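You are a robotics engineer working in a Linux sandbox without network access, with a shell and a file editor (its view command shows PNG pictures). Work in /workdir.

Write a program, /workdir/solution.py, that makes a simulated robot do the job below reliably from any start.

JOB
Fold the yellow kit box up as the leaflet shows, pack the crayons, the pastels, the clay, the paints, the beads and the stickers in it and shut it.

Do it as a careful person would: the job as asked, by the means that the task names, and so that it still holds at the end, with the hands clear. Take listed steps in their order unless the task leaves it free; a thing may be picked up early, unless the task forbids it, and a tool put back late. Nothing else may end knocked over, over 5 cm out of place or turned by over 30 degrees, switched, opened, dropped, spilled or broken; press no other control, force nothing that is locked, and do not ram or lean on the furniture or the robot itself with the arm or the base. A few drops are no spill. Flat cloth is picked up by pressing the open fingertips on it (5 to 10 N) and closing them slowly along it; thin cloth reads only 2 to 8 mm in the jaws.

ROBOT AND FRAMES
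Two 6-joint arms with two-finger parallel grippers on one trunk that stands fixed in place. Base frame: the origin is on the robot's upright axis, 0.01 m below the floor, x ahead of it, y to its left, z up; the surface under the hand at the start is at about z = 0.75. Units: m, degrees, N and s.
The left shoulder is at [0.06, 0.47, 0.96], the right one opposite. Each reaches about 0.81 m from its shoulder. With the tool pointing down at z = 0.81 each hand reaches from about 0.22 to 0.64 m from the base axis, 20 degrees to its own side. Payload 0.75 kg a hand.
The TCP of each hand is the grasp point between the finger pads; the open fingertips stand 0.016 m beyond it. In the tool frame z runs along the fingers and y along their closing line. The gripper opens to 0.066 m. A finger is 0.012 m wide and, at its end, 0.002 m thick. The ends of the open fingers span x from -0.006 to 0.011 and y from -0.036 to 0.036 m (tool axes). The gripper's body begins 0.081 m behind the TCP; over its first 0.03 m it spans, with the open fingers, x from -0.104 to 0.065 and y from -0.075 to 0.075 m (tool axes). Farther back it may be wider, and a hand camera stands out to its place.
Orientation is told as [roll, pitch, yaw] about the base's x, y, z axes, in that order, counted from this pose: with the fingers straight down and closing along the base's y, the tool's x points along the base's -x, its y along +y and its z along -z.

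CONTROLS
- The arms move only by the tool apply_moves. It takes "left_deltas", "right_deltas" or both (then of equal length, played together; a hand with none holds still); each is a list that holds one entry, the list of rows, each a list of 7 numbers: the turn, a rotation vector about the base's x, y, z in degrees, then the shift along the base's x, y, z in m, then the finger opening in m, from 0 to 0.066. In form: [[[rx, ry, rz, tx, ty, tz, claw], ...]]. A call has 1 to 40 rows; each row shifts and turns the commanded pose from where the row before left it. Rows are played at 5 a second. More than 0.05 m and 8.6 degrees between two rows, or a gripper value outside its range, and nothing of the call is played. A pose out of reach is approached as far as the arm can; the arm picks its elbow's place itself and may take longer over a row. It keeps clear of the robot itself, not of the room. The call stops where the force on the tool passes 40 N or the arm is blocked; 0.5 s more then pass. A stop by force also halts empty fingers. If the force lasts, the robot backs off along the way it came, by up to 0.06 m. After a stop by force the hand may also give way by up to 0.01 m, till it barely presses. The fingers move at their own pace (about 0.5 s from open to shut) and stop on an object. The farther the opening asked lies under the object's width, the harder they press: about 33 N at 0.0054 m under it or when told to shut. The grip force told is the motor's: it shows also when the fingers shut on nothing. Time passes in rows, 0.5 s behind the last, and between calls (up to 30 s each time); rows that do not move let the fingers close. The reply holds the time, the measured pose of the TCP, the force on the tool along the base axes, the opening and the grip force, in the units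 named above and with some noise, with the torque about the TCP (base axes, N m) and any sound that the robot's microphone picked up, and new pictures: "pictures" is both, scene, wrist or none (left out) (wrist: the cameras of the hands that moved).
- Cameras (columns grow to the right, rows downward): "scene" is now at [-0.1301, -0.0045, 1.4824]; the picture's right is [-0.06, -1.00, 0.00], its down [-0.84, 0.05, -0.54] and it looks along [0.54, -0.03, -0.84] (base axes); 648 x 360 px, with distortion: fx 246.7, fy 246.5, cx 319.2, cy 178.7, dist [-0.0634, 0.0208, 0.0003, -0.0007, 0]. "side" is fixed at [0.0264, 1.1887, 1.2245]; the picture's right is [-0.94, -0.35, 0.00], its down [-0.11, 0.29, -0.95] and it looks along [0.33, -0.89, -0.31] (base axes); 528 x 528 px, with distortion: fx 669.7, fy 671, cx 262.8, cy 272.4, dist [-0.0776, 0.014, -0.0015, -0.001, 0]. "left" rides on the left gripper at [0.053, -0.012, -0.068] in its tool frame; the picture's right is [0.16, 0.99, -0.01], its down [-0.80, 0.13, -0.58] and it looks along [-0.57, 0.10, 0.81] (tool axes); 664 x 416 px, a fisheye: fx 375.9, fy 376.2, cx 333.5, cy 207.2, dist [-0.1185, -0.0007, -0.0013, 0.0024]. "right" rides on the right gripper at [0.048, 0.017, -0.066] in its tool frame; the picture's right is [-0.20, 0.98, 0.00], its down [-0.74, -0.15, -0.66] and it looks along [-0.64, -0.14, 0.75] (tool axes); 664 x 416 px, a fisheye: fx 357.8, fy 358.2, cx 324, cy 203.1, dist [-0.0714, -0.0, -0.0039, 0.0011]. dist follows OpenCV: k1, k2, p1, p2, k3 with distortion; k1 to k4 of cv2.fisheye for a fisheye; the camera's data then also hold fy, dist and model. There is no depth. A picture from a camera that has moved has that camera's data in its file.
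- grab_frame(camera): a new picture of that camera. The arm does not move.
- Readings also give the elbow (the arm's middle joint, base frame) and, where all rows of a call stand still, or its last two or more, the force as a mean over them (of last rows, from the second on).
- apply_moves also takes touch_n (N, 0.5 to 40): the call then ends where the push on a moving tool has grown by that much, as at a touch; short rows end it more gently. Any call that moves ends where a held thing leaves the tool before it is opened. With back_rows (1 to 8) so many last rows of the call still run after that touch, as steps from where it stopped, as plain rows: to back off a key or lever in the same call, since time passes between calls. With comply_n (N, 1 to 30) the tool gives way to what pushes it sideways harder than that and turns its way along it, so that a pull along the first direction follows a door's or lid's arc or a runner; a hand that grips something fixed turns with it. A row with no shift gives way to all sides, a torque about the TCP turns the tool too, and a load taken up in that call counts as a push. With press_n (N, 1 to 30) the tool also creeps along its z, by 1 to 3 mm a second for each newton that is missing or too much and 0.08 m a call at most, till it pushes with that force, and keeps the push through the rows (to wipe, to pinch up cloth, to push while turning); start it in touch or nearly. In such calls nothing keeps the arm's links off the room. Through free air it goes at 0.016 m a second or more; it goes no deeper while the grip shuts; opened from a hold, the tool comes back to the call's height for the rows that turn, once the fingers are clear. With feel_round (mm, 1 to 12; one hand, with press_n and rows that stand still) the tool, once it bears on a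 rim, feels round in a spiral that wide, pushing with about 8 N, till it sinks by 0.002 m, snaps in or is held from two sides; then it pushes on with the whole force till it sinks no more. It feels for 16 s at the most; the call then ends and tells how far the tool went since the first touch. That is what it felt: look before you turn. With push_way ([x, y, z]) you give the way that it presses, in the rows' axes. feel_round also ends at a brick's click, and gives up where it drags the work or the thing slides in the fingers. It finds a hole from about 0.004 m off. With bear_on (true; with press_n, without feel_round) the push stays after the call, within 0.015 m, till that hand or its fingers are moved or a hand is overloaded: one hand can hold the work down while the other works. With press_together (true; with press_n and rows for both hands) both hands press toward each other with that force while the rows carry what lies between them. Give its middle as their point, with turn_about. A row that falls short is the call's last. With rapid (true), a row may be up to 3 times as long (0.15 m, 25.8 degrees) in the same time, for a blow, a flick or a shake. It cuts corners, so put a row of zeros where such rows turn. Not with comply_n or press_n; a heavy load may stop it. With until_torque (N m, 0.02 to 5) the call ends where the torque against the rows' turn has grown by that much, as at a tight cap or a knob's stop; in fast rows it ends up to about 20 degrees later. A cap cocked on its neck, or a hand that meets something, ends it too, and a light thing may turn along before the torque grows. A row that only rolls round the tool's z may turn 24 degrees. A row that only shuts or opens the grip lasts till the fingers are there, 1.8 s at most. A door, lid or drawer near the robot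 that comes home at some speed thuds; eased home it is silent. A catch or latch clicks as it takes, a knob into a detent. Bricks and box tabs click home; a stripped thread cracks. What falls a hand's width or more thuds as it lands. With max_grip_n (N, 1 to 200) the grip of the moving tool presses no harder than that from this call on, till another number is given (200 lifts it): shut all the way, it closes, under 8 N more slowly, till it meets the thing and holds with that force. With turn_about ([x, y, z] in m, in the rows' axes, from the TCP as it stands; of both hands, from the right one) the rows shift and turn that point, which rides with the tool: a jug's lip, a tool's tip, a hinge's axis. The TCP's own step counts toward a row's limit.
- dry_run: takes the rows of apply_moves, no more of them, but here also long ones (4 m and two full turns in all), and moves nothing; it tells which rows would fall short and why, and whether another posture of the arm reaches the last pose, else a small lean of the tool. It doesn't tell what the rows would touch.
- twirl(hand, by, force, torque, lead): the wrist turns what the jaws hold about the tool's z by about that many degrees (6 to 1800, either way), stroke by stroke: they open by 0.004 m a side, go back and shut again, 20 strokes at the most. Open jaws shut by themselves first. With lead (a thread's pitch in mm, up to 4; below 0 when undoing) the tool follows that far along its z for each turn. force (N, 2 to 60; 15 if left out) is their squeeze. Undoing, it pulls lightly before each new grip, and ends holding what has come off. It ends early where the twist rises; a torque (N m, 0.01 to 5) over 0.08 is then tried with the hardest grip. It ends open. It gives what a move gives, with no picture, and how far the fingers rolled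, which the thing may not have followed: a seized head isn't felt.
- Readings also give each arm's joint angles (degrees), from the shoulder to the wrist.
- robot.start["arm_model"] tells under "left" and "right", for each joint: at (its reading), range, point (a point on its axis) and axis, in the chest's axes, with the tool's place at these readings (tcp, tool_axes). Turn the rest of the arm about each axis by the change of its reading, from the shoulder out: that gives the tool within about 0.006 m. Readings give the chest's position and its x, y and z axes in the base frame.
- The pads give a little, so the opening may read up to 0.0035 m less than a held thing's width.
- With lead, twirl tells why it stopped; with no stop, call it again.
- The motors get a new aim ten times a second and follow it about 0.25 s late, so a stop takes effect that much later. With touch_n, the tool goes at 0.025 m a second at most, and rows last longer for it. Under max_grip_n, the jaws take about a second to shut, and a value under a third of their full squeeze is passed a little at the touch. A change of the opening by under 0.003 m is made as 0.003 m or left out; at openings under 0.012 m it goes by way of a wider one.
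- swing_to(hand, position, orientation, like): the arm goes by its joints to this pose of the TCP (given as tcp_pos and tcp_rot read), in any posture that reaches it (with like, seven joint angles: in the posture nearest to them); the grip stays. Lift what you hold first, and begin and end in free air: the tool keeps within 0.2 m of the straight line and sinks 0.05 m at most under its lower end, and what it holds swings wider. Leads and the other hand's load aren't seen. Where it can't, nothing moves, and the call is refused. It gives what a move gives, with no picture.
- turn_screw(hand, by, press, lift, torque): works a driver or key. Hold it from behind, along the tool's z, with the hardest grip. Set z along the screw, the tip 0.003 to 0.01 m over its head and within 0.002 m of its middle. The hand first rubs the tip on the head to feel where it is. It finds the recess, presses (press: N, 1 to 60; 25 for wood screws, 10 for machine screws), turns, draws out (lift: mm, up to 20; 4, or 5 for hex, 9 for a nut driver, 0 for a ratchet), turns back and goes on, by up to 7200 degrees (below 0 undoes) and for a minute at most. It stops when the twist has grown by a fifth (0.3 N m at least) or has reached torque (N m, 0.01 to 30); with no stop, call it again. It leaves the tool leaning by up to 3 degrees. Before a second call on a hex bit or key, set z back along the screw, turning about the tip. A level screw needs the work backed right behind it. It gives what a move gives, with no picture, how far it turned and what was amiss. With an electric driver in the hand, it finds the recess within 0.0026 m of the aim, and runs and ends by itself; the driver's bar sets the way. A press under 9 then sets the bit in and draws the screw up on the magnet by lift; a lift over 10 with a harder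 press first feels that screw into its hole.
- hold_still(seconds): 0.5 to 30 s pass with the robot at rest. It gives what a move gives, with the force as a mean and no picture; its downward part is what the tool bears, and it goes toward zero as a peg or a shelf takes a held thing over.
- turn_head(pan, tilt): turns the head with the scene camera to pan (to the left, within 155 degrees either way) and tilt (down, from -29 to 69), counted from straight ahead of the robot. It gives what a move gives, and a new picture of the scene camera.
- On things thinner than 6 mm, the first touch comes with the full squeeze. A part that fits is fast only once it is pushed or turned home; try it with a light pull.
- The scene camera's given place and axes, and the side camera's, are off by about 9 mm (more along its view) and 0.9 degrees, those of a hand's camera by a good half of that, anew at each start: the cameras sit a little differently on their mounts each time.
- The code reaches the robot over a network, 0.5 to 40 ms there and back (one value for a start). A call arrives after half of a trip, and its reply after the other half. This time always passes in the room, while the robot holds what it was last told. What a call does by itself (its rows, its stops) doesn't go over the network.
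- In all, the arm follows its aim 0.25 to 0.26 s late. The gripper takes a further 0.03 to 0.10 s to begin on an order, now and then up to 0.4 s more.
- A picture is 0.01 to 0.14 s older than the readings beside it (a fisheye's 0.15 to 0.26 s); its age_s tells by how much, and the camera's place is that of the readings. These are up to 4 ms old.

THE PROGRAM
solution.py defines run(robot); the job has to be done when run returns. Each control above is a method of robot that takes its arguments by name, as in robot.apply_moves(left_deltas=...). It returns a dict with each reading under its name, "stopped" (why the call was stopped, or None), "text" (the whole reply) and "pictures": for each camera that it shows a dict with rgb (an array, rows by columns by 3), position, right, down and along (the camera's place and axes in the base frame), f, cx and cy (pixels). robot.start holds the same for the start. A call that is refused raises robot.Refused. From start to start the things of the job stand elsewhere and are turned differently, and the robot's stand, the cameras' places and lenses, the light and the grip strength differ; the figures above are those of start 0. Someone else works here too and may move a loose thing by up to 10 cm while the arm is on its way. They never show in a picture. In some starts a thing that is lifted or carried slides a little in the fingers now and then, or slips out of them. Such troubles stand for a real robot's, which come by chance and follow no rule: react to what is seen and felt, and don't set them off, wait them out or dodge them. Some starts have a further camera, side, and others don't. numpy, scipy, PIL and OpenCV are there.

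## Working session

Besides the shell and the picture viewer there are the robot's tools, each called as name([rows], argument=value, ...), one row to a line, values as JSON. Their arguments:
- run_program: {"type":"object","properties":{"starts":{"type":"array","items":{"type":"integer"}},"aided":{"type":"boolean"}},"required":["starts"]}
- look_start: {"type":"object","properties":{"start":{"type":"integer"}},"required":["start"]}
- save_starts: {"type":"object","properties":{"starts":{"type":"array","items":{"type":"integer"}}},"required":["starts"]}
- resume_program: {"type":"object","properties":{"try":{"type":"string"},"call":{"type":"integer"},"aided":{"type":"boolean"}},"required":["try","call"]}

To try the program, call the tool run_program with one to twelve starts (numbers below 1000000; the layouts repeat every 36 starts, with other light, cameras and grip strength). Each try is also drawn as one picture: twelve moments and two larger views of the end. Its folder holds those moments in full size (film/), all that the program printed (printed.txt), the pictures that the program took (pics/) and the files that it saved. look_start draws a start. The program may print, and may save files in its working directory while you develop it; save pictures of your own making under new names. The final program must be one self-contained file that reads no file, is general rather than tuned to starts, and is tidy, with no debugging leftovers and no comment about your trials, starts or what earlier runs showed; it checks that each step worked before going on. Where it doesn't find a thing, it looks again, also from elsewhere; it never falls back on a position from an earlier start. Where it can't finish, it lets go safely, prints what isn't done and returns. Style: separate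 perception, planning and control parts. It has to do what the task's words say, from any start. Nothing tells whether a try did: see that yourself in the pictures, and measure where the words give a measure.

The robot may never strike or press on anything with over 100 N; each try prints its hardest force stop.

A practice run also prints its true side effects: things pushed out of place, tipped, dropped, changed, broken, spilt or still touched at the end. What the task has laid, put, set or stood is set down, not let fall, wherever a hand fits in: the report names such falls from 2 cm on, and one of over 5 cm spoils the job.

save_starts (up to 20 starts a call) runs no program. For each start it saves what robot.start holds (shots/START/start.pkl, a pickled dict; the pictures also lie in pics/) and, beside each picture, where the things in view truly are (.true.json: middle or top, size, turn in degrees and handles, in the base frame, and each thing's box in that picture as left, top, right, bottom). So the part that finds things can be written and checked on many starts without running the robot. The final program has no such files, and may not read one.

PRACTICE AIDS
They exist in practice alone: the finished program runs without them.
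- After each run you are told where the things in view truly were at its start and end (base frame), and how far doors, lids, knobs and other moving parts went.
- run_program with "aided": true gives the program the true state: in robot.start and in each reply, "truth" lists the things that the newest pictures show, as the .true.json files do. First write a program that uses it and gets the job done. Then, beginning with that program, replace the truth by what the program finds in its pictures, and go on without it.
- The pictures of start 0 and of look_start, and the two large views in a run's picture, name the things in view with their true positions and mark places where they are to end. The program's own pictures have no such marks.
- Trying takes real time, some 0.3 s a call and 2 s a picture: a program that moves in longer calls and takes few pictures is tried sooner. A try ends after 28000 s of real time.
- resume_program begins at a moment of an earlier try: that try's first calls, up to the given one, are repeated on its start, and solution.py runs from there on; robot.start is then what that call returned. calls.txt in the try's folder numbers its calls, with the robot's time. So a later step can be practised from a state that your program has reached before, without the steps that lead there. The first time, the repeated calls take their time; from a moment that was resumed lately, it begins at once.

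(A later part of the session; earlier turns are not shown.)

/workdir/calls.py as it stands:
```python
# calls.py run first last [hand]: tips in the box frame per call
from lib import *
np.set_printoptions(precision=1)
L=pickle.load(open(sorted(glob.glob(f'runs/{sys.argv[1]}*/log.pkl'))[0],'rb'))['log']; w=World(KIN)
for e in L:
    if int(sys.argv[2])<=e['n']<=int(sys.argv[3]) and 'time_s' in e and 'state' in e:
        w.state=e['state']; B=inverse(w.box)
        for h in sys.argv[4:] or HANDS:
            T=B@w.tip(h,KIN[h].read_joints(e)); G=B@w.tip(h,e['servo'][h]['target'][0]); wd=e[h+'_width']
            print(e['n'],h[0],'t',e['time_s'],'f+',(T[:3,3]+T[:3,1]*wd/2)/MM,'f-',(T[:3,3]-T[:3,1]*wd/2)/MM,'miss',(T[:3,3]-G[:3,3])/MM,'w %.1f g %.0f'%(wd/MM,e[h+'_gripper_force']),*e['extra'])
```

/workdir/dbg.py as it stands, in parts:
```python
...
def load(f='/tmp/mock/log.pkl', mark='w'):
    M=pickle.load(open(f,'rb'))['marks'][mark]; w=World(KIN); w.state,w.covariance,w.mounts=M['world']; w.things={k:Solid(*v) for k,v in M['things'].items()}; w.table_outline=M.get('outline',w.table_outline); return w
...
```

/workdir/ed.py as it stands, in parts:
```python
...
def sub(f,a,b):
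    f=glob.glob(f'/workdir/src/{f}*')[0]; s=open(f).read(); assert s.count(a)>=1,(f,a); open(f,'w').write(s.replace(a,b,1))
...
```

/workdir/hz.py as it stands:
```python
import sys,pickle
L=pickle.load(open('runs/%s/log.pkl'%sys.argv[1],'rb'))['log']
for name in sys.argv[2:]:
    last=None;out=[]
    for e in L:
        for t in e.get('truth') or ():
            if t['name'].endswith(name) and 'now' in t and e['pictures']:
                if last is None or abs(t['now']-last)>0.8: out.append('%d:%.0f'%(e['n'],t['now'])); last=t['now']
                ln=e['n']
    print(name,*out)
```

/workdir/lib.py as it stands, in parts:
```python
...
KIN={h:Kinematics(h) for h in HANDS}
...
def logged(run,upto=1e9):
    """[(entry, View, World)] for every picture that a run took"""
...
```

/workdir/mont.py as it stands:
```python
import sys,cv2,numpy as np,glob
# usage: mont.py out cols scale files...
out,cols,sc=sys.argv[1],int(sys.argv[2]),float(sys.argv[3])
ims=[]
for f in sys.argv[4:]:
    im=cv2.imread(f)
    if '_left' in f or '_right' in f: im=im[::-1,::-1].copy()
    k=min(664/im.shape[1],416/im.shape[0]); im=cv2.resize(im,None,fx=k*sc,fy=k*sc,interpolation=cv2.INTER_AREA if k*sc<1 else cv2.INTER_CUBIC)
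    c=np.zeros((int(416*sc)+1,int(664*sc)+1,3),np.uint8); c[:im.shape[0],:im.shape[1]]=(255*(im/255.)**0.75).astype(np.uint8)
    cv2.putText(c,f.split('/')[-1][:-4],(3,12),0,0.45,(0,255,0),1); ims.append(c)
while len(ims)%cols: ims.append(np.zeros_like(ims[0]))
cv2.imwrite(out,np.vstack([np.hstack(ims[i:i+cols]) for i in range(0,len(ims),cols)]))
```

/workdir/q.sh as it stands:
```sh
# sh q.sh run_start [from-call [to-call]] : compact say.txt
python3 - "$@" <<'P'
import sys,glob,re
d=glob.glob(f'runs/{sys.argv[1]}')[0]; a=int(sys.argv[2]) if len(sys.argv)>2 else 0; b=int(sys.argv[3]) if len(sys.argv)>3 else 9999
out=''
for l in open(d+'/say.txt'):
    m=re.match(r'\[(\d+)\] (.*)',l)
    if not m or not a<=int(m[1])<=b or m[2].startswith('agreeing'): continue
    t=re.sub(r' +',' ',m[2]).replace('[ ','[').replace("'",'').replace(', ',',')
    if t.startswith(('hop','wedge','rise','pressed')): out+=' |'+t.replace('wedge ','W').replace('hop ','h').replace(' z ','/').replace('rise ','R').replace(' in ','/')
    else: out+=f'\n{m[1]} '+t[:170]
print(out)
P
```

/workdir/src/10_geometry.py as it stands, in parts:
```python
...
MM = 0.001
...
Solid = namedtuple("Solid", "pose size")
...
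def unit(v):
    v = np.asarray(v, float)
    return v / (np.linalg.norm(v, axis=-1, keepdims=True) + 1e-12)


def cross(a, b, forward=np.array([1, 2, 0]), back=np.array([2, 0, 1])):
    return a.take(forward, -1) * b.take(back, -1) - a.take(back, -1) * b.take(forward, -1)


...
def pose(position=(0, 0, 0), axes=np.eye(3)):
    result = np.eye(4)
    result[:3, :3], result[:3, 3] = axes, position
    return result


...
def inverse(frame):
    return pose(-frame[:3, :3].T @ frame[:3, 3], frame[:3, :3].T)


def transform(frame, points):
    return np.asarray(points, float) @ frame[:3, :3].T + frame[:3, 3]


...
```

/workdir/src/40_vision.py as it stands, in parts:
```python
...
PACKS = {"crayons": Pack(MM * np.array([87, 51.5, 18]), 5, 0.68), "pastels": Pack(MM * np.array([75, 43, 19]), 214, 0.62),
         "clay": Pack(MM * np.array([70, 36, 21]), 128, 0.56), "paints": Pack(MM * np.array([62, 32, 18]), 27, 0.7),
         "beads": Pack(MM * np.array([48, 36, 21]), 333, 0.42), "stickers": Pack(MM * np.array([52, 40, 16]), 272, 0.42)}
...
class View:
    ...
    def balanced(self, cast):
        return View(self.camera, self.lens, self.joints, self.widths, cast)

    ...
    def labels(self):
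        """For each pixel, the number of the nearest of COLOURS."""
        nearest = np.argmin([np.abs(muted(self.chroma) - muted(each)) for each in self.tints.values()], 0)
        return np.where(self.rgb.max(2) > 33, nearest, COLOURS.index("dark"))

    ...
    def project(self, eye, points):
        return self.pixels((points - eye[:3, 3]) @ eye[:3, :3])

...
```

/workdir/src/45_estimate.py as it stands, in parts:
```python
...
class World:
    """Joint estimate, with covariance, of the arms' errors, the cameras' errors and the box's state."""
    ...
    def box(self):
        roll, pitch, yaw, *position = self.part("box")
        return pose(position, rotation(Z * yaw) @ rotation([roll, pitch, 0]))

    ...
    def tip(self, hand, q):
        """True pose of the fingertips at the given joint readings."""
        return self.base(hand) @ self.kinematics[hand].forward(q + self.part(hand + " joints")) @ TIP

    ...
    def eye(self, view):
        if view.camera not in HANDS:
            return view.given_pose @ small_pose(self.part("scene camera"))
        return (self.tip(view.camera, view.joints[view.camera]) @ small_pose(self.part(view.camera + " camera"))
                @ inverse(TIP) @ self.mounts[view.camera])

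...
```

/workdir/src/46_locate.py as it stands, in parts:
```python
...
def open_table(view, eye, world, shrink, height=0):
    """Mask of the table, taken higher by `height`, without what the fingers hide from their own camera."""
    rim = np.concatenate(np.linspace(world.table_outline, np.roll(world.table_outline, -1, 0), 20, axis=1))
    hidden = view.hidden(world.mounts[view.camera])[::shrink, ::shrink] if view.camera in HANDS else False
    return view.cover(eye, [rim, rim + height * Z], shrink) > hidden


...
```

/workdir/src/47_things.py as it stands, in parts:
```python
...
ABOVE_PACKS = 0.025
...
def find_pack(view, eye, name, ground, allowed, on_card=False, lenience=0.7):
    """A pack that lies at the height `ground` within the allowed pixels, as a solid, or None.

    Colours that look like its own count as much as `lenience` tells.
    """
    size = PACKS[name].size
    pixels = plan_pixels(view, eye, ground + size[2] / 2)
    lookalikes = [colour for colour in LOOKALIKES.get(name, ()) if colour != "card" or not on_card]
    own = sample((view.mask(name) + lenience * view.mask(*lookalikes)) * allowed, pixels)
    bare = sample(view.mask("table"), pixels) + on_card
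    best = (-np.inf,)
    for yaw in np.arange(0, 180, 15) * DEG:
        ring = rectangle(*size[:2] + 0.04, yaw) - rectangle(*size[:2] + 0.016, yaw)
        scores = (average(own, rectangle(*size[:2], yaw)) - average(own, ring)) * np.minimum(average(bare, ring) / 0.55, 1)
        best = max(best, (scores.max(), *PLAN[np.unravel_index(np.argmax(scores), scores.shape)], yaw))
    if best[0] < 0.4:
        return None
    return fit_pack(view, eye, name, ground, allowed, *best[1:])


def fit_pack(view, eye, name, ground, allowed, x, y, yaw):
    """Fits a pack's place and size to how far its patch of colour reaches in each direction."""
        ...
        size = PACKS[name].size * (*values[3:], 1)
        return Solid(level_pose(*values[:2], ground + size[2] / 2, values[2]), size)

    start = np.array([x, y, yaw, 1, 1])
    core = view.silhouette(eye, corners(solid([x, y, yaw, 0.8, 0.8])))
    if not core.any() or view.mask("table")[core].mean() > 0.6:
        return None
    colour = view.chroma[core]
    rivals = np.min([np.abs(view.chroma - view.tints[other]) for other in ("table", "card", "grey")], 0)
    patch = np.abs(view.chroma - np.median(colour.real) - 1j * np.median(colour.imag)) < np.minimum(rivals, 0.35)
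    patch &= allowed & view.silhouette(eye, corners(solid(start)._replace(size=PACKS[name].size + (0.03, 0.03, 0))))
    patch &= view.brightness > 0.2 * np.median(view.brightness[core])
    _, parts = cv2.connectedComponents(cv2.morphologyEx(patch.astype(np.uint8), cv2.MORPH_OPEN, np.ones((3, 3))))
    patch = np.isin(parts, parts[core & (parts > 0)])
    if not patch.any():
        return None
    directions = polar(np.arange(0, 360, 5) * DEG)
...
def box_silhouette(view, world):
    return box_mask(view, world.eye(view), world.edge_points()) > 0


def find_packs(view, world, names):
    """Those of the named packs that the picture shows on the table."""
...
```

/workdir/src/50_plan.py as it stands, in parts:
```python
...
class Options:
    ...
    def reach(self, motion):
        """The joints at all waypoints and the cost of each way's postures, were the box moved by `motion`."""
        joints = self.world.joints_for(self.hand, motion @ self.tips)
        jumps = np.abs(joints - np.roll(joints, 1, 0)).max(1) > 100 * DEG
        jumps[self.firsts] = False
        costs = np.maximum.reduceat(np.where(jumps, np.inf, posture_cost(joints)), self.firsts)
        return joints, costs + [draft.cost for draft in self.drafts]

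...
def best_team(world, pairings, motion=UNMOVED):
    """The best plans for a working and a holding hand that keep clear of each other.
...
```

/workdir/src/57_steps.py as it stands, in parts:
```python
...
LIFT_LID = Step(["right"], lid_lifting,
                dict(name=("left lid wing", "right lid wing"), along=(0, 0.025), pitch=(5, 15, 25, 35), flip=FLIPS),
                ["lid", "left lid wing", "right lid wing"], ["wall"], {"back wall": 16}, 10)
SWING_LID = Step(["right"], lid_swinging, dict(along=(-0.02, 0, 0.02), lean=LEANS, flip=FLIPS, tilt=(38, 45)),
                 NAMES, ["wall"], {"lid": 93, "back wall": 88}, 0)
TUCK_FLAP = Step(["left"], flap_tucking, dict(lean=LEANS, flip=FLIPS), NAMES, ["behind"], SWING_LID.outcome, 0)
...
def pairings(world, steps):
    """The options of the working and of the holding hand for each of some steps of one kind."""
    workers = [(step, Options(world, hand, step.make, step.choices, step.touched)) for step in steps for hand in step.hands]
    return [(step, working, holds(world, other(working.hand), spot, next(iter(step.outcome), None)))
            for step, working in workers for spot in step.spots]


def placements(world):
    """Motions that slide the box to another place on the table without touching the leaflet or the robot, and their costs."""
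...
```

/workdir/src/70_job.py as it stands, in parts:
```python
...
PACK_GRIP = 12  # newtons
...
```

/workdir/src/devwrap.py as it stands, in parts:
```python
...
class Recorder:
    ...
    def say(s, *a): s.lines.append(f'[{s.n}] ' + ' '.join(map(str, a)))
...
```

View /workdir/v/m.png

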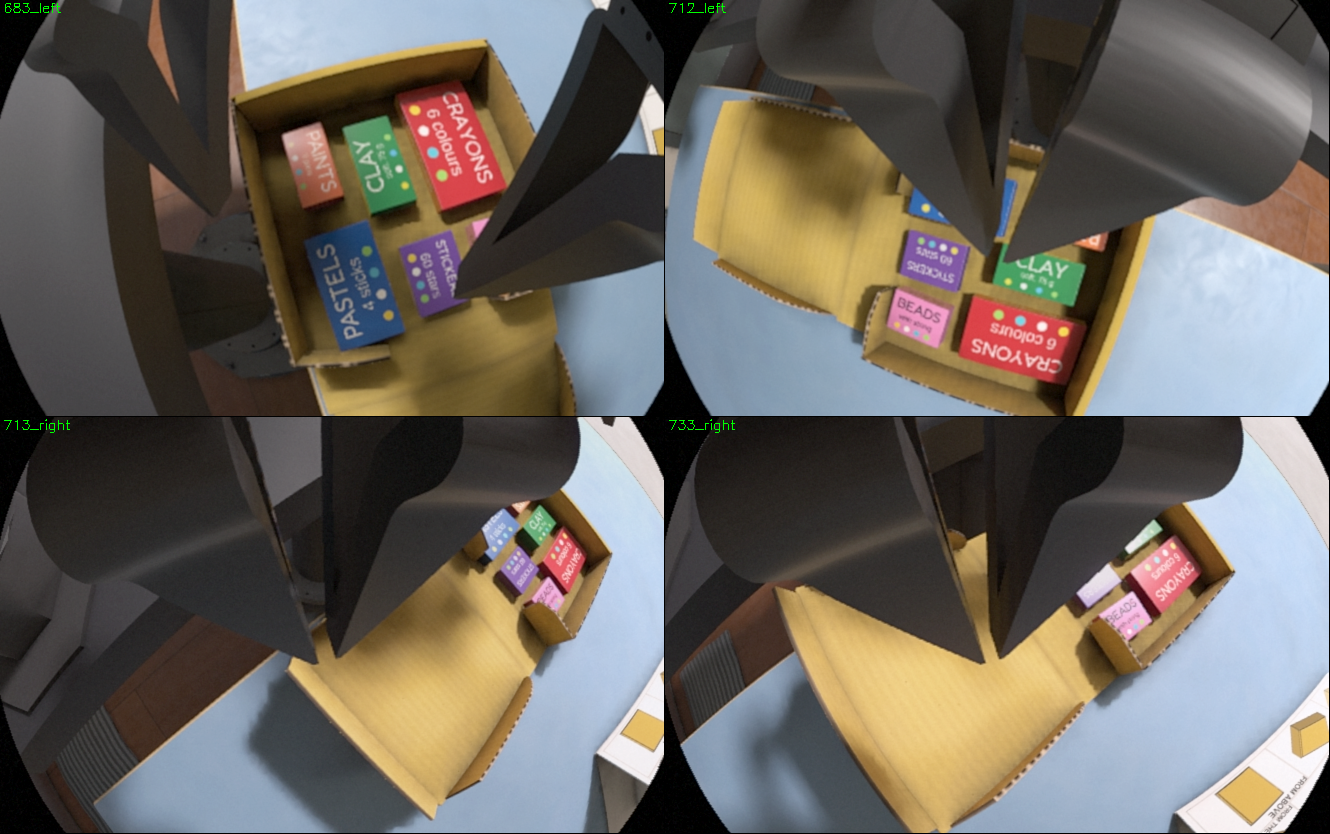

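```bash
cd /workdir && P=runs/072_start88/pics; python3 mont.py v/m.png 2 1.0 $P/003_scene.png $P/715_scene.png $P/763_left.png $P/787_left.png
```

```text
[ WARN:0@0.008] global loadsave.cpp:275 findDecoder imread_('runs/072_start88/pics/003_scene.png'): can't open/read file: check file path/integrity
Traceback (most recent call last):
  File "/workdir/mont.py", line 8, in <module>
    k=min(664/im.shape[1],416/im.shape[0]); im=cv2.resize(im,None,fx=k*sc,fy=k*sc,interpolation=cv2.INTER_AREA if k*sc<1 else cv2.INTER_CUBIC)
              ^^^^^^^^
AttributeError: 'NoneType' object has no attribute 'shape'
```

View /workdir/v/m.png

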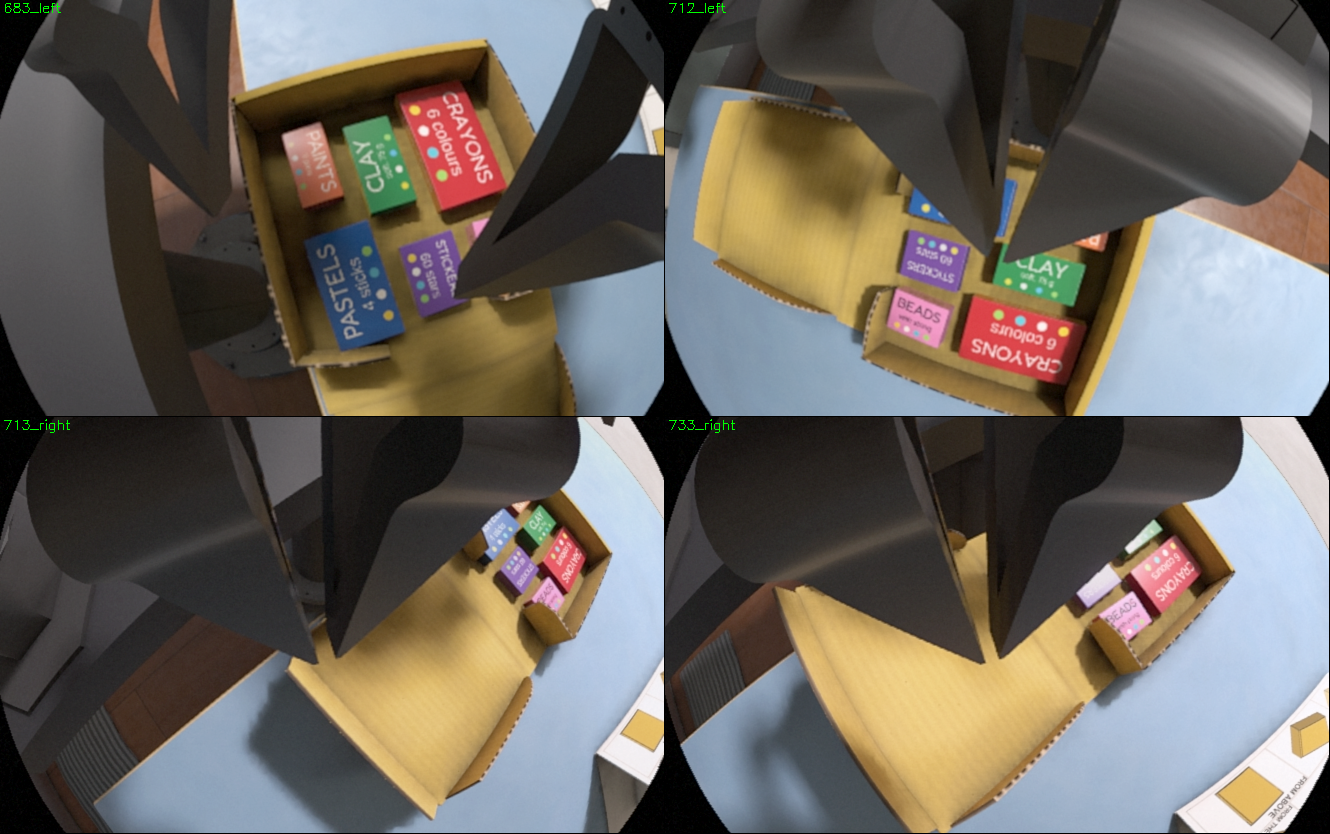

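```bash
cd /workdir && P=runs/072_start88/pics; python3 mont.py v/m.png 2 1.0 $P/000_scene.png $P/715_scene.png $P/763_left.png $P/787_left.png && echo ok
```

```text
ok
```

View /workdir/v/m.png

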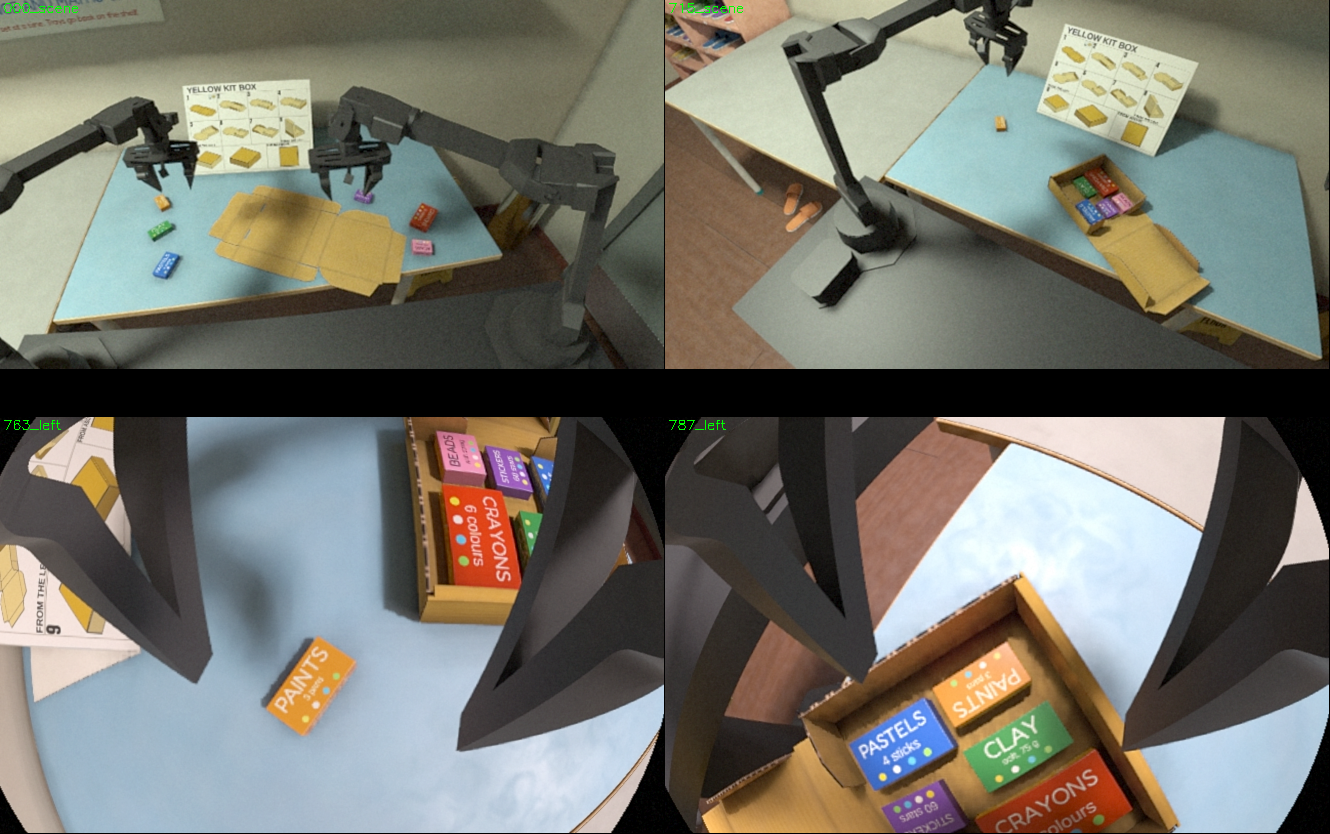

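```bash
cd /workdir && cat pk2.py; cat > pk3.py <<'EOF'
# pk3.py pattern [every]: head camera pack detection against the truth
from lib import *
for d in sorted(glob.glob(f'runs/{sys.argv[1]}')):
    P=pickle.load(open(d+'/log.pkl','rb')); M=P['marks'].get('cal')
    if not M: continue
    out={}; tot=0
    S=[x for x in logged(d[5:]) if x[1].camera=='scene' and x[0]['n']>M['n']]
    for e,v,w in S[::int(sys.argv[2]) if len(sys.argv)>2 else 4]:
        nxt=[x for x in P['log'] if x['n']>e['n']+1]
        if nxt: w.state=nxt[0]['state']
        v=v.balanced(M['casts']['scene']); w.table_outline=M['outline']; w.things={k:Solid(*x) for k,x in e['things'].items()}
        T={t['name']:transform(M['offset'],t['centre']) for t in e['truth'] if t['name'] in PACKS}
        T={n:c for n,c in T.items() if np.abs(transform(inverse(w.box),c)[:2]).max()>.09}
        F=find_packs(v,w,[n for n in PACKS if n in T]); tot+=len(T)
        for n in T:
            if n not in F: out.setdefault(n,[]).append(e['n'])
            elif np.linalg.norm((F[n].pose[:3,3]-T[n])[:2])>.02: out.setdefault(n+'!',[]).append(e['n'])
    print(d[5:],tot,out,flush=True)
EOF
python3 pk3.py '072_start88' 4
```

```text
# pack fit errors: close views and head views
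from pk import *
E=[]
for run,n,v,w,name,near,T in inspections(sys.argv[1]):
    p=find_pack_near(v,w,name,near)
    if p and T: E.append(np.r_[(p.pose[:3,3]-T[0])[:2]/MM,(np.arctan2(p.pose[1,0],p.pose[0,0])/DEG-T[1]+90)%180-90,(p.size[:2]-sorted(T[2][:2])[::-1])/MM])
    if T and (not p or np.abs(E[-1]).max()>7): print(run[9:],n,name,p and E[-1].round(0),'%.2f'%plainness(v,w,name,p),end='; ')
E=np.array(E); print('\n',len(E),np.median(E,0).round(1),np.percentile(np.abs(E),[50,90,98],axis=0).round(1).tolist())
072_start88 40 {'paints': [67, 148, 233, 335, 432, 528, 616, 651, 671, 688, 710]}
```

```bash
cd /workdir && cat > /tmp/a.py <<'EOF'
from lib import *
import lib
d='runs/072_start88';P=pickle.load(open(d+'/log.pkl','rb')); M=P['marks']['cal']
S=[x for x in logged(d[5:]) if x[1].camera=='scene' and x[0]['n'] in(67,651)]
ims=[]
for e,v,w in S:
    v=v.balanced(M['casts']['scene']); w.table_outline=M['outline']; w.things={k:Solid(*x) for k,x in e['things'].items()}
    c=[transform(M['offset'],t['centre']) for t in e['truth'] if t['name']=='paints'][0]; eye=w.eye(v)
    u,r=np.round(v.project(eye,c)).astype(int)
    print(u,r); print('\n'.join(''.join('CPLpBS.cgd'[k] for k in row) for row in v.labels[r-10:r+11,u-12:u+13]))
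    allowed=open_table(v,eye,w,1,ABOVE_PACKS)&~box_silhouette(v,w); print(allowed[r-10:r+11,u-12:u+13].mean())
    old=lib.fit_pack
    def fp(*a):
        p=old(*a); print('fit',a[5:],c,p); return p
    lib.fit_pack=fp
    ls=lib.least_squares
    def l2(*a,**k):
        f=ls(*a,**k); print(f.x,f.cost); return f
    lib.least_squares=l2
    print(lib.find_pack(v,eye,'paints',w.table,allowed)); lib.fit_pack=old; lib.least_squares=ls
print([t for t in e['truth'] if t['name']=='paints'])
EOF
cp /tmp/a.py a_.py; python3 a_.py
```

```text
187 141
.........................
.........................
..........gggg...........
........ggggggg..........
......ggggccgggg.........
....gggcccccccggg........
....ggcccccccccgg........
....ggccccccccccgg.......
....ggcccccccccccgg......
....ggccccccccccccg......
.....ggcccccccccccgg.....
.....ggccccccccccccg.....
......ggcccccccccccgg....
......ggccccccccccccg....
.......ggcccccccccccg....
.......ggccccccccccgg....
........ggcccccccccgg....
.........ggccccccggg.....
..........ggccgggg.......
...........ggggg.........
.........................
1.0
[0.6299 0.4163 0.8442 0.4065 0.371 ] 40.36836848517494
[0.6299 0.4163 2.4446 0.1632 0.8192] 50.29213219477316
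fit (np.float64(0.62), np.float64(0.41999999999999993), np.float64(0.7853981633974483)) [0.6199 0.4237 0.755 ] None
None
39 224
.........................
.........ggggg...........
........gggggggg.........
.......gggccccgggg.......
......gggccccccccggg.....
.....ggccccccccccccgg....
....ggcccccccccccccccgg..
...ggcccccccccccccccccgg.
..ggcccccccccccccccccccgg
..ggccccccccccccccccccccg
..ggccccccccccccccccccccc
...ggcccccccccccccccccccp
....gggcccccccccccccccccc
.....gggccccccccccccccccc
......ggggcccccccccccccpg
........gggccccccccccccgg
.........gggccccccccccgg.
...........gggcccccppgg..
............ggggccppgg...
..............ggggggg....
................gggg.....
1.0
[0.6218 0.4183 1.2536 0.5243 0.5611] 42.34931426124112
[0.6218 0.4183 1.2536 0.5243 0.5611] 42.349314266697476
fit (np.float64(0.616), np.float64(0.4159999999999999), np.float64(0.5235987755982988)) [0.6199 0.4237 0.755 ] None
None
[{'name': 'paints', 'centre': [0.617, 0.426, 0.755], 'size': [0.06, 0.031, 0.018], 'yaw': -146.0, 'tilt': 0, 'foot_top_z': [0.745, 0.764]}]
```

```bash
cd /workdir && cat ed.py && python3 - <<'EOF'
from ed import *
sub('47','''    return fit_pack(view, eye, name, ground, allowed, *best[1:])


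def fit_pack(view, eye, name, ground, allowed, x, y, yaw):''','''    return fit_pack(view, eye, name, ground, allowed, *best[1:], lookalikes)


def fit_pack(view, eye, name, ground, allowed, x, y, yaw, lookalikes=()):''')
sub('47','''for other in ("table", "card", "grey")], 0)''','''for other in ("table", "card", "grey") if other not in lookalikes], 0)''')
EOF
(python3 pk3.py '072_*' 5 > /tmp/o1 &  python3 pk3.py '070_*' 5 > /tmp/o2; wait; cat /tmp/o1 /tmp/o2)
```

```text
import glob
def sub(f,a,b):
    f=glob.glob(f'/workdir/src/{f}*')[0]; s=open(f).read(); assert s.count(a)>=1,(f,a); open(f,'w').write(s.replace(a,b,1))
def between(f,a,b,new):
    f=glob.glob(f'/workdir/src/{f}*')[0]; s=open(f).read(); i=s.index(a); j=s.index(b,i+1) if b else len(s); open(f,'w').write(s[:i]+new+s[j:])
072_start100 26 {}
072_start103 28 {}
072_start106 27 {}
072_start109 35 {'clay': [456]}
072_start112 32 {}
072_start115 28 {}
072_start50 29 {}
072_start63 27 {}
072_start65 27 {}
072_start66 30 {'beads': [540]}
072_start88 32 {}
072_start93 36 {}
070_start32 28 {}
070_start41 27 {}
070_start50 44 {}
070_start63 28 {}
070_start65 25 {}
070_start66 30 {'beads': [396]}
070_start72 27 {'beads': [165]}
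070_start76 27 {}
070_start88 56 {'clay': [449], 'stickers': [449, 527, 540, 556, 569, 582, 595, 611, 624]}
070_start91 25 {}
070_start93 33 {'paints': [401, 499], 'stickers': [605]}
070_start98 28 {}
```

```bash
cd /workdir && cat src/50_plan.py | sed -n 95,193p; cat > wl.py <<'EOF'
from lib import *
def world_at(run,n):
    P=pickle.load(open(f'runs/{run}/log.pkl','rb')); e=[x for x in P['log'] if x['n']>=n][0]; w=World(KIN); w.state=e['state'].copy(); w.mounts=e['mounts']
    w.things={k:Solid(*x) for k,x in e['things'].items()}; w.table_outline=next(iter(P['marks'].values()))['outline']; return w
EOF
cat > a_.py <<'EOF'
from wl import *
w=world_at('072_start88',800); print(w.box[:3,3],list(w.things))
G=[pairings(w,[s]) for s in (LIFT_LID,SWING_LID,TUCK_FLAP)]
print([best_team(w,g).cost for g in G])
def rc(m): return [min(sum(o.reach(m)[1].min(initial=np.inf) for o in pair) for _,*pair in pairs) for pairs in G]
R=[(c,(m@w.box)[:2,3],np.round(rc(m),1)) for c,m in placements(w)]
print(len(R)); R.sort(key=lambda r:np.minimum(r[2],30).sum()); print(*R[:5],sep='\n')
EOF
python3 a_.py
```

```text
            options.append((left.cost + right.cost + 30 * max(min(gaps[0], gaps[-1], 0.03) - gaps.min(), 0), left, right))
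        _, left, right = min(options, key=lambda option: option[0])
        return [dict(zip(HANDS, stations)) for stations in zip(left.stroke[1:], right.stroke[1:])]

    def trace(self, hand, stations):
        states = np.array([np.r_[q, width] for q, width in stations])
        length = np.abs(np.diff(states, axis=0)).max(1).sum()
        states = np.concatenate(np.linspace(states[:-1], states[1:], 12, axis=1))
        spheres = self.spheres(hand, np.array([self.world.tip(hand, q) for q in states[:, :6]]), states[:, :6], states[:, 6])
        gaps = self.clearances(spheres)
        return Plan(0.05 * length + 50 * max(min(gaps[0], gaps[-1], 0.025) - gaps.min(), 0), hand, stations, spheres, None)


def key_waypoints(stroke):
    """The waypoints of a stroke without those that hardly differ from the one before."""
    kept = []
    for phase in stroke.values():
        for point in phase:
            least = 0.004 if point is phase[-1] else 0.02
            if not kept or np.linalg.norm((point.tip - kept[-1].tip) * [0.06, 0.06, 0.06, 1]) > least:
                kept.append(point)
    return kept


class Options:
    """The ways in which one hand might do a stroke: one for each combination of the choices."""

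    def __init__(self, world, hand, make, choices, touched=(), margin=0.0):
        self.world, self.hand, self.touched, self.margin, self.room = world, hand, touched, margin, Room(world)
        makers = [partial(make, world, hand, **dict(zip(choices, values))) for values in itertools.product(*choices.values())]
        drafts = [Plan((maker.keywords.get("lean", 0) / 55) ** 2, hand, maker(), None, maker) for maker in makers]
        self.drafts = [draft for draft in drafts if draft.stroke]
        self.waypoints = [key_waypoints(draft.stroke) for draft in self.drafts]
        self.tips = np.array([point.tip for points in self.waypoints for point in points]).reshape(-1, 4, 4)
        self.firsts = np.cumsum([0] + [len(points) for points in self.waypoints])[:-1]

    def reach(self, motion):
        """The joints at all waypoints and the cost of each way's postures, were the box moved by `motion`."""
        joints = self.world.joints_for(self.hand, motion @ self.tips)
        jumps = np.abs(joints - np.roll(joints, 1, 0)).max(1) > 100 * DEG
        jumps[self.firsts] = False
        costs = np.maximum.reduceat(np.where(jumps, np.inf, posture_cost(joints)), self.firsts)
        return joints, costs + [draft.cost for draft in self.drafts]

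    def plans(self, motion=UNMOVED):
        """The ways that are within reach and clear of everything else, the best first."""
        joints, costs = self.reach(motion)
        found = []
        for draft, points, first, cost in zip(self.drafts, self.waypoints, self.firsts, costs):
            if cost == np.inf or not all(within(self.world.table_outline, (motion @ point.tip)[:3, 3], 0.045)
                                         for point in draft.stroke.get("land", ())):
                continue
            part = slice(first, first + len(points))
            spheres = self.room.spheres(self.hand, motion @ self.tips[part], joints[part], [point.width for point in points])
            clearance = self.room.clearances(spheres, self.touched, [point.angles for point in points], motion).min() - self.margin
            if clearance > LEAST_CLEARANCE:
                cost += 3 * shortfall(clearance, GOOD_CLEARANCE, 0) + 0.02 * np.abs(joints[first] - PARKED[self.hand]).sum()
                found.append(draft._replace(cost=cost, spheres=spheres.reshape(-1, 4)))
        return sorted(found, key=lambda plan: plan.cost)


def strain(world, worker, holder):
    """How nearly the working hand turns or tips the box under the holding one."""
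    hold = holder.stroke.get("hold", holder.stroke["approach"])[0]
    if not hold.load[2] < -1:
        return 0
    levers, forces = np.array([(point.tip[:3, 3] - hold.tip[:3, 3], point.load[:3]) for phase in worker.stroke.values()
                               for point in phase]).transpose(1, 0, 2)
    forces[:, 2] = np.maximum(forces[:, 2], 0)
    torques = cross(levers, forces)
    bearing = transform(inverse(world.box), hold.tip[:3, 3] + cross(Z, torques) / (forces[:, 2:] + hold.load[2]))
    return (np.abs(torques[:, 2]).max() / 0.8) ** 2 + shortfall(np.abs(bearing[:, 0]).max(), 0.05, 0.11)


Team = namedtuple("Team", "cost step worker holder")
NO_TEAM = Team(np.inf, None, None, None)


def best_team(world, pairings, motion=UNMOVED):
    """The best plans for a working and a holding hand that keep clear of each other.

    Each pairing is a step with the Options of both hands.
    """
    best = NO_TEAM
    for step, working, holding in pairings:
        workers = working.plans(motion)
        holders = holding.plans(motion) if workers else []
        for worker in workers:
            for holder in holders:
                if worker.cost + holder.cost >= best.cost - 0.3:
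                    break
                if sphere_gap(worker.spheres[::7], holder.spheres) > 8 * MM:
                    gap = sphere_gap(worker.spheres, holder.spheres)
                    cost = worker.cost + holder.cost + 3 * shortfall(gap, 35 * MM, 8 * MM)
                    if gap > 8 * MM and cost < best.cost:
                        best = cheapest([best, Team(cost + strain(world, worker, holder), step, worker, holder)])
    return best


[0.4046 0.3643 0.7451] ['leaflet']
[inf, inf, inf]
371
(np.float64(0.814148034315574), array([0.4046, 0.1643]), array([inf, 4.2, 1.8]))
(np.float64(0.2039916071268486), array([0.4046, 0.1643]), array([inf, inf, 0.3]))
(np.float64(0.35518347339642276), array([0.4046, 0.1643]), array([inf, inf, 0.3]))
(np.float64(0.46921777757266714), array([0.3796, 0.1643]), array([inf, inf, 0.4]))
(np.float64(0.510555448848913), array([0.4046, 0.1643]), array([inf, inf, 0.4]))
```

```bash
cd /workdir && sh q.sh 072_start109 85 100 | cut -c1-220;  sh q.sh 072_start109 195 265 | cut -c1-220; sh q.sh 072_start63 180 230 | cut -c1-220; sh q.sh 072_start112 225 280 | cut -c1-220; python3 calls.py 072_start109 210 213 left;  python3 calls.py 072_start63 195 198 left; python3 calls.py 072_start63 209 215 left
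```

```text
 |R2.5/2.1 |h-1.3/-0.8 |W0.1/0.5 |h-0.3/-1.2 |W3.6/2.6
97 ! stopped in row 5 (right hand): FORCE at 40 N (the readings are from af
97 FAILED stopped in row 5 (right hand): the force on the tool passed its limit at 40 N (t

199 seen err -0.1 -1.5 0.4 fw=31/30 wt=46/48 iw=2/1
199 == mark f1 t 432.1
199 plan front_loc l 0.14 [0,1] r 0.32 [0.0,0.06,28,25,0] |hop! -0.4 |pressed 33.9 |pressed 33.7
213 ! stopped in row 12 (left hand): FORCE at 40 N (the readings are from af
213 FAILED stopped in row 12 (left hand): the force on the tool passed its limit at 40 N (t
220 seen err 0.3 0.1 -0.2 fw=57/57 wt=17/56 iw=43/1 rs=72/nan rfe=82/nan ls=72/73 lfe=91/84
220 plan front_loc l 0.16 [0,1] r 0.32 [0.0,0.06,28,25,0] |hop! -1.1
229 ! stopped in row 11 (left hand): FORCE at 40 N (the readings are from af
229 FAILED stopped in row 11 (left hand): the force on the tool passed its limit at 40 N (t
236 seen err 0.0 -0.1 -0.2 fw=57/57 wt=15/56 iw=56/12 rs=84/nan rfe=88/nan ls=84/84 lfe=91/84
236 plan front_loc l 0.17 [0,1] r 0.32 [0.0,0.06,28,25,0] |hop! -1.2 |pressed -7.4
246 ! stopped in row 11 (left hand): the held thing left the tool; the comma
249 ! heard: click,click
260 seen err 0.9 -1.0 -0.2 fw=88/90 wt=42/82 iw=110/97 rs=90/89 rfe=89/90 ls=88/89 lfe=90/90
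265 seen err 0.9 0.1 -0.3 fw=90/90 wt=80/82 iw=100/97 rs=89/nan rfe=90/nan ls=89/89 lfe=90/90
265 == mark f2 t 584.3
265 plan ear_foldi r 0.72 [right back ear,30,60,-1] l 0.47 [0.0,-0.01,28,-25,180]

189 seen err 0.6 2.3 -0.2 fw=31/32 wt=46/49 iw=3/-0
189 == mark f1 t 440.2
189 plan front_loc l 0.07 [0,1] r 0.43 [0.0,0.06,28,0,0] |hop! -0.7
198 ! stopped in row 12 (left hand): FORCE at 40 N (the readings are from af
198 FAILED stopped in row 12 (left hand): the force on the tool passed its limit at 40 N (t
205 seen err 1.0 1.2 -0.1 fw=50/51 wt=26/57 iw=58/21 rs=82/nan rfe=92/80 ls=85/85 lfe=95/84
205 plan front_loc l 0.07 [0,1] r 0.42 [0.0,0.06,28,0,0] |hop! -1.8 |pressed -5.6
216 ! stopped in row 7 (left hand): the held thing left the tool; the comman
219 ! heard: click,click
230 seen err -0.0 5.6 -0.1 fw=85/90 wt=73/82 iw=102/98 rs=87/89 rfe=90/90 ls=89/nan lfe=91/90

234 seen err 1.2 5.2 -0.2 fw=35/34 wt=40/48 iw=3/1
234 == mark f1 t 553.0
234 plan front_loc l 0.09 [0,1] r 0.28 [0.0,0.06,15,25,180] |hop! 1.1
244 ! stopped in row 12 (left hand): FORCE at 40 N (the readings are from af
244 FAILED stopped in row 12 (left hand): the force on the tool passed its limit at 40 N (t
251 seen err 1.2 3.5 -0.3 fw=47/51 wt=47/57 iw=42/28 rs=86/85 rfe=92/83 ls=82/84 lfe=87/83
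251 plan front_loc l 0.09 [0,1] r 0.29 [0.0,0.06,15,25,180] |hop! -1.5 |pressed -6.0
264 ! heard: click,click
275 seen err -0.2 4.1 -0.5 fw=84/90 wt=49/82 iw=118/97 rs=87/nan rfe=91/90 ls=90/89 lfe=89/90
280 seen err 0.2 0.9 -0.2 fw=90/90 wt=80/82 iw=100/97 rs=89/nan rfe=90/nan ls=89/89 lfe=90/90
280 == mark f2 t 668.4
280 plan ear_foldi r 0.73 [right back ear,30,40,-1] l 1.25 [0.05,30,1]
210 l t 453.7 f+ [ -5.2 -86.7  51.2] f- [ -5.9 -51.1  84.5] miss [-5.5  5.1 14.8] w 48.8 g 0
211 l t 456.7 f+ [ -5.2 -77.   50. ] f- [ -5.5 -42.5  67.3] miss [-5.4 15.4 33.9] w 38.6 g 0
212 l t 459.8 f+ [ -5.4 -77.5  49.9] f- [ -5.5 -43.   67.2] miss [-5.4 14.8 33.7] w 38.6 g 0
213 l t 462.6 f+ [ -5.1 -82.1  50.9] f- [ -5.5 -43.7  70.7] miss [-5.3 12.2 36. ] w 43.2 g 0 stopped in row 12 (left hand): the force on the tool passed its limit at 40 N (the readings are from after the stop); the commanded pose is now the measured one
195 l t 452.5 f+ [   0.5 -145.4   22.2] f- [   0.4 -103.3   72.6] miss [0.5 0.5 0. ] w 65.7 g 0
196 l t 454.6 f+ [  1.4 -93.2  42.7] f- [  1.5 -67.3 103.4] miss [ 1.4 -0.2 -0.8] w 66.0 g 0
197 l t 457.9 f+ [  1.3 -93.7  37.4] f- [  1.8 -56.3  69.9] miss [ 1.5 -0.9  0.6] w 49.5 g 0
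198 l t 460.8 f+ [ -1.  -93.7  31.3] f- [ -0.6 -52.4  49.2] miss [-0.8  2.  15.5] w 45.0 g 4 stopped in row 12 (left hand): the force on the tool passed its limit at 40 N (the readings are from after the stop); the commanded pose is now the measured one
209 l t 487.7 f+ [  -0.6 -137.9   32.2] f- [ -0.6 -95.6  82.9] miss [-0.6 -0.1 -0.2] w 66.0 g 0
210 l t 488.7 f+ [  -0.6 -137.8   32.2] f- [ -0.6 -95.5  82.9] miss [-0.6  0.  -0.2] w 66.0 g 0
211 l t 489.6 f+ [  -0.6 -137.8   32.2] f- [ -0.6 -95.5  82.9] miss [-0.6  0.  -0.2] w 66.0 g 0
212 l t 490.6 f+ [  -0.6 -137.8   32.2] f- [ -0.6 -95.5  82.9] miss [-0.6  0.  -0.2] w 66.0 g 0
213 l t 492.4 f+ [  3.4 -92.   42.3] f- [  3.5 -66.2 103. ] miss [ 3.5  1.  -1.2] w 66.0 g 0
214 l t 495.5 f+ [  3.5 -92.4  34.3] f- [  3.1 -54.4  66.9] miss [ 3.3  0.7 -2.4] w 50.1 g 1
215 l t 498.5 f+ [  5.1 -93.7  12.1] f- [  5.1 -58.   26.3] miss [ 5.1 -0.8 -5.6] w 38.4 g 1
```

```bash
cd /workdir && cat calls.py; cat > a_.py <<'EOF'
from lib import *
for d in sorted(glob.glob('runs/072_*')):
    P=pickle.load(open(d+'/log.pkl','rb')); a,b=P['marks']['f1']['n'],P['marks']['f2']['n']
    ns=[int(re.findall(r'\d+',l)[0]) for l in open(d+'/say.txt') if 'pressed' in l or 'FORCE' in l]
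    for e in P['log']:
        if a<e['n']<b and e['n'] in ns:
            p=P['log'][e['n']-1]
            print(d[9:],e['n'],'rows',len(e['kw']['left_deltas'][0]),'F before',np.round(p['left_wrist_force']),'F',np.round(e['left_wrist_force']),'q',np.round(e['left_joint angles']),e['stopped'] and e['stopped'][:20])
EOF
python3 a_.py
```

```text
# calls.py run first last [hand]: tips in the box frame per call
from lib import *
np.set_printoptions(precision=1)
L=pickle.load(open(sorted(glob.glob(f'runs/{sys.argv[1]}*/log.pkl'))[0],'rb'))['log']; w=World(KIN)
for e in L:
    if int(sys.argv[2])<=e['n']<=int(sys.argv[3]) and 'time_s' in e and 'state' in e:
        w.state=e['state']; B=inverse(w.box)
        for h in sys.argv[4:] or HANDS:
            T=B@w.tip(h,KIN[h].read_joints(e)); G=B@w.tip(h,e['servo'][h]['target'][0]); wd=e[h+'_width']
            print(e['n'],h[0],'t',e['time_s'],'f+',(T[:3,3]+T[:3,1]*wd/2)/MM,'f-',(T[:3,3]-T[:3,1]*wd/2)/MM,'miss',(T[:3,3]-G[:3,3])/MM,'w %.1f g %.0f'%(wd/MM,e[h+'_gripper_force']),*e['extra'])
start100 196 rows 12 F before [ 2.  3. -3.] F [-2.  1.  8.] q [40. 41.  0. 85. 24. 47. 20.] None
start103 204 rows 1 F before [-0. -1.  1.] F [-6.  4.  7.] q [38. 45.  0. 78. 25. 58. -6.] None
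start106 219 rows 12 F before [-4.  5.  3.] F [-8.  5. 18.] q [40. 39.  0. 91. 34. 43. 36.] None
start106 220 rows 13 F before [-8.  5. 18.] F [ 0. -1.  4.] q [40. 40.  0. 92. 34. 42. 35.] None
start109 211 rows 12 F before [-9.  8. 17.] F [-11.   6.  33.] q [41. 35.  0. 89. 25. 37. 39.] None
start109 212 rows 13 F before [-11.   6.  33.] F [-4.  2. 37.] q [41. 35.  0. 89. 25. 37. 39.] None
start109 213 rows 13 F before [-4.  2. 37.] F [ 5. -2.  4.] q [41. 34.  0. 90. 27. 37. 37.] stopped in row 12 (l
start109 229 rows 12 F before [-4.  5.  4.] F [ 3. -1.  3.] q [41. 36.  0. 88. 24. 39. 37.] stopped in row 11 (l
start109 245 rows 12 F before [-4.  6.  2.] F [-4.  2.  4.] q [41. 40.  0. 88. 22. 39. 40.] None
start112 244 rows 12 F before [-1.  7. -3.] F [ 2.  1. -3.] q [36. 36.  0. 94. 33. 36. 22.] stopped in row 12 (l
start112 261 rows 12 F before [-0.  4. -5.] F [-3.  2.  6.] q [37. 38.  0. 95. 33. 35. 23.] None
start115 233 rows 1 F before [ 2. -2.  2.] F [-6.  4.  7.] q [40. 41.  0. 90. 32. 38. 33.] None
start50 258 rows 2 F before [ 5. -4.  0.] F [-4.  2.  7.] q [34. 37.  0. 98. 34. 42. 19.] None
start63 198 rows 12 F before [-4.  7. -1.] F [ 5. -1.  2.] q [29. 35.  0. 97. 35. 41.  2.] stopped in row 12 (l
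start63 215 rows 12 F before [ 0.  3. -4.] F [-5.  2.  7.] q [30. 37.  0. 97. 34. 40.  4.] None
start65 214 rows 12 F before [ 1.  3. -1.] F [-11.  13.  30.] q [46. 36.  0. 93. 24. 36. 31.] None
start65 215 rows 13 F before [-11.  13.  30.] F [-1. -0.  5.] q [46. 39.  0. 93. 24. 35. 31.] None
start66 203 rows 1 F before [ 2. -3.  1.] F [ 4. -3.  7.] q [39. 38.  0. 95. 41. 42. 34.] None
start88 194 rows 12 F before [ 1.  2. -4.] F [-4.  1.  7.] q [31. 36.  0. 96. 32. 45.  1.] None
start93 190 rows 12 F before [ 1.  3. -4.] F [-3.  1.  9.] q [ 33.  30.   0. 107.  32.  37.   1.] None
```

```bash
cd /workdir && python3 hz.py 072_start109 "left side" "right side" "left front ear" "right front ear" | cut -c1-200; python3 calls.py 072_start109 208 210 left;python3 calls.py 072_start109 227 228 left; python3 calls.py 072_start109 94 97 right | cut -c1-130; for s in 100 103 106 112 115 50 63 65 66 88 93; do python3 hz.py 072_start$s "left side" "right side" | cut -c1-40 | tr '\n' ' '; echo; done
```

```text
left side 10:0 124:86 166:80 219:73 235:84 259:89
right side 10:0 69:84 198:77 259:89
left front ear 6:-0 122:-12 142:80 217:84 257:90
right front ear 0:-0 69:-10 166:76 259:90
208 l t 448.6 f+ [   0.3 -146.9   21.3] f- [   0.2 -104.4   71.5] miss [ 0.3 -0.7 -0.9] w 65.8 g 0
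209 l t 450.6 f+ [ -1.5 -88.7  51.3] f- [ -1.5 -64.7 111.6] miss [-1.5  3.4  7.6] w 64.9 g 0
210 l t 453.7 f+ [ -5.2 -86.7  51.2] f- [ -5.9 -51.1  84.5] miss [-5.5  5.1 14.8] w 48.8 g 0
227 l t 492.6 f+ [  1.2 -93.1  42.1] f- [  1.9 -67.  102.8] miss [ 1.6  0.1 -1.4] w 66.0 g 0
228 l t 496.0 f+ [  2.4 -93.1  34.5] f- [  2.6 -54.7  67.5] miss [ 2.5  0.2 -2.1] w 50.6 g 1
94 r t 190.3 f+ [-28.1  -5.    5.1] f- [ 30.9 -31.4   5.1] miss [ 1.4  1.8 -0.8] w 64.6 g 0
95 r t 191.2 f+ [-28.   -5.2   5.3] f- [ 30.9 -31.6   5.2] miss [ 1.5  1.6 -0.7] w 64.6 g 0
96 r t 194.1 f+ [-28.   -5.1   5.3] f- [ 31.  -31.5   5.3] miss [ 1.5  1.7 -0.6] w 64.6 g 0
97 r t 195.5 f+ [-28.6  -5.2   6.1] f- [ 31.6 -32.    6.1] miss [1.5 1.4 0.2] w 65.8 g 0 stopped in row 5 (right hand): the force 
left side 12:0 72:86 187:78 209:90 581:8 right side 0:0 108:88 156:84 209:90 462: 
left side 10:0 122:86 162:81 193:78 217: right side 0:0 72:86 87:85 162:82 193:79 
left side 12:0 117:85 153:81 233:89 right side 10:0 83:83 208:77 233:89 
left side 0:0 68:84 156:81 233:79 250:84 right side 10:0 116:41 136:94 156:92 169 
left side 0:0 69:85 83:84 190:79 272:89 right side 0:0 153:84 222:77 246:89 
left side 6:0 156:86 175:81 272:89 right side 6:0 72:83 188:82 247:77 272:8 
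left side 10:0 68:85 83:84 155:81 204:85 right side 0:0 120:81 188:74 229:89 
left side 10:0 117:86 135:81 147:82 228: right side 10:0 83:83 202:76 233:89 805: 
left side 12:0 122:86 137:81 190:80 216: right side 0:0 72:84 83:84 156:81 190:79 
left side 12:0 104:85 150:80 184:78 213: right side 10:0 67:87 123:81 208:90 614: 
left side 18:0 69:85 148:79 178:77 201:9 right side 10:0 106:86 121:82 132:83 180 
```

```bash
cd /workdir && cat > pl.py <<'EOF'
# pl.py pattern: placing errors against the hand's miss (radial = away from shoulder)
from lib import *
np.set_printoptions(precision=1)
E=[]
for d in sorted(glob.glob(f'runs/{sys.argv[1]}')):
    P=pickle.load(open(d+'/log.pkl','rb')); L=P['log']; w=World(KIN); off=P['marks']['cal']['offset']
    for i,e in enumerate(L):
        if e['call']=='apply_moves' and e['kw'].get('max_grip_n')==PACK_GRIP:
            h='left' if 'left_deltas' in e['kw'] else 'right'
            j=next((k for k in range(i+1,len(L)) if L[k]['kw'].get('max_grip_n')==200),None)
            k=next((k for k in range(j,len(L)) if 'inspect' in L[k]),None)
            if j-i<5 or k is None or any(x['stopped'] for x in L[i:j]): continue
            name,near,p=L[k]['inspect']; T=[t for t in L[k]['truth'] if t['name']==name]
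            if not T or p is None: continue
            def miss(x):
                w.state=x['state']; return w.tip(h,x['servo'][h]['q'])[:3,3]-w.tip(h,x['servo'][h]['target'][0])[:3,3]
            goal=near[0][:3,3]; r=unit((goal-KIN[h].shoulder)*[1,1,0]); t=cross(Z,r)*(1 if h=='left' else -1); A=np.array([r,t])
            low=[x for x in L[i+2:j] if (w.tip(h,x['servo'][h]['target'][0])[2,3]-w.table)>.025][-1]
            w.state=e['state']; r0=unit((w.tip(h,e['servo'][h]['q'])[:3,3]-KIN[h].shoulder)*[1,1,0])
            E.append(np.r_[A@(transform(off,T[0]['centre'])-goal),A@(p[0][:3,3]-goal),A@miss(low),A@miss(L[j-1]),r0@miss(e)]/MM)
E=np.array(E); E=E[np.abs(E).max(1)<20]; print(len(E),'true(r,t) seen(r,t) miss at 30 (r,t) miss at set (r,t) miss at grip r\n',E.mean(0),'\n',E.std(0)); print(np.corrcoef(E.T)[:2])
EOF
python3 pl.py '072*'
```

```text
76 true(r,t) seen(r,t) miss at 30 (r,t) miss at set (r,t) miss at grip r
 [-1.6  1.4 -1.6  1.  -1.  -0.2 -1.4  0.3 -1. ] 
 [2.3 1.6 2.4 2.  1.5 0.9 1.5 1.2 1.4]
[[ 1.  -0.1  0.8 -0.1  0.1  0.1  0.  -0.2  0. ]
 [-0.1  1.  -0.1  0.7  0.  -0.1  0.   0.4 -0.1]]
```

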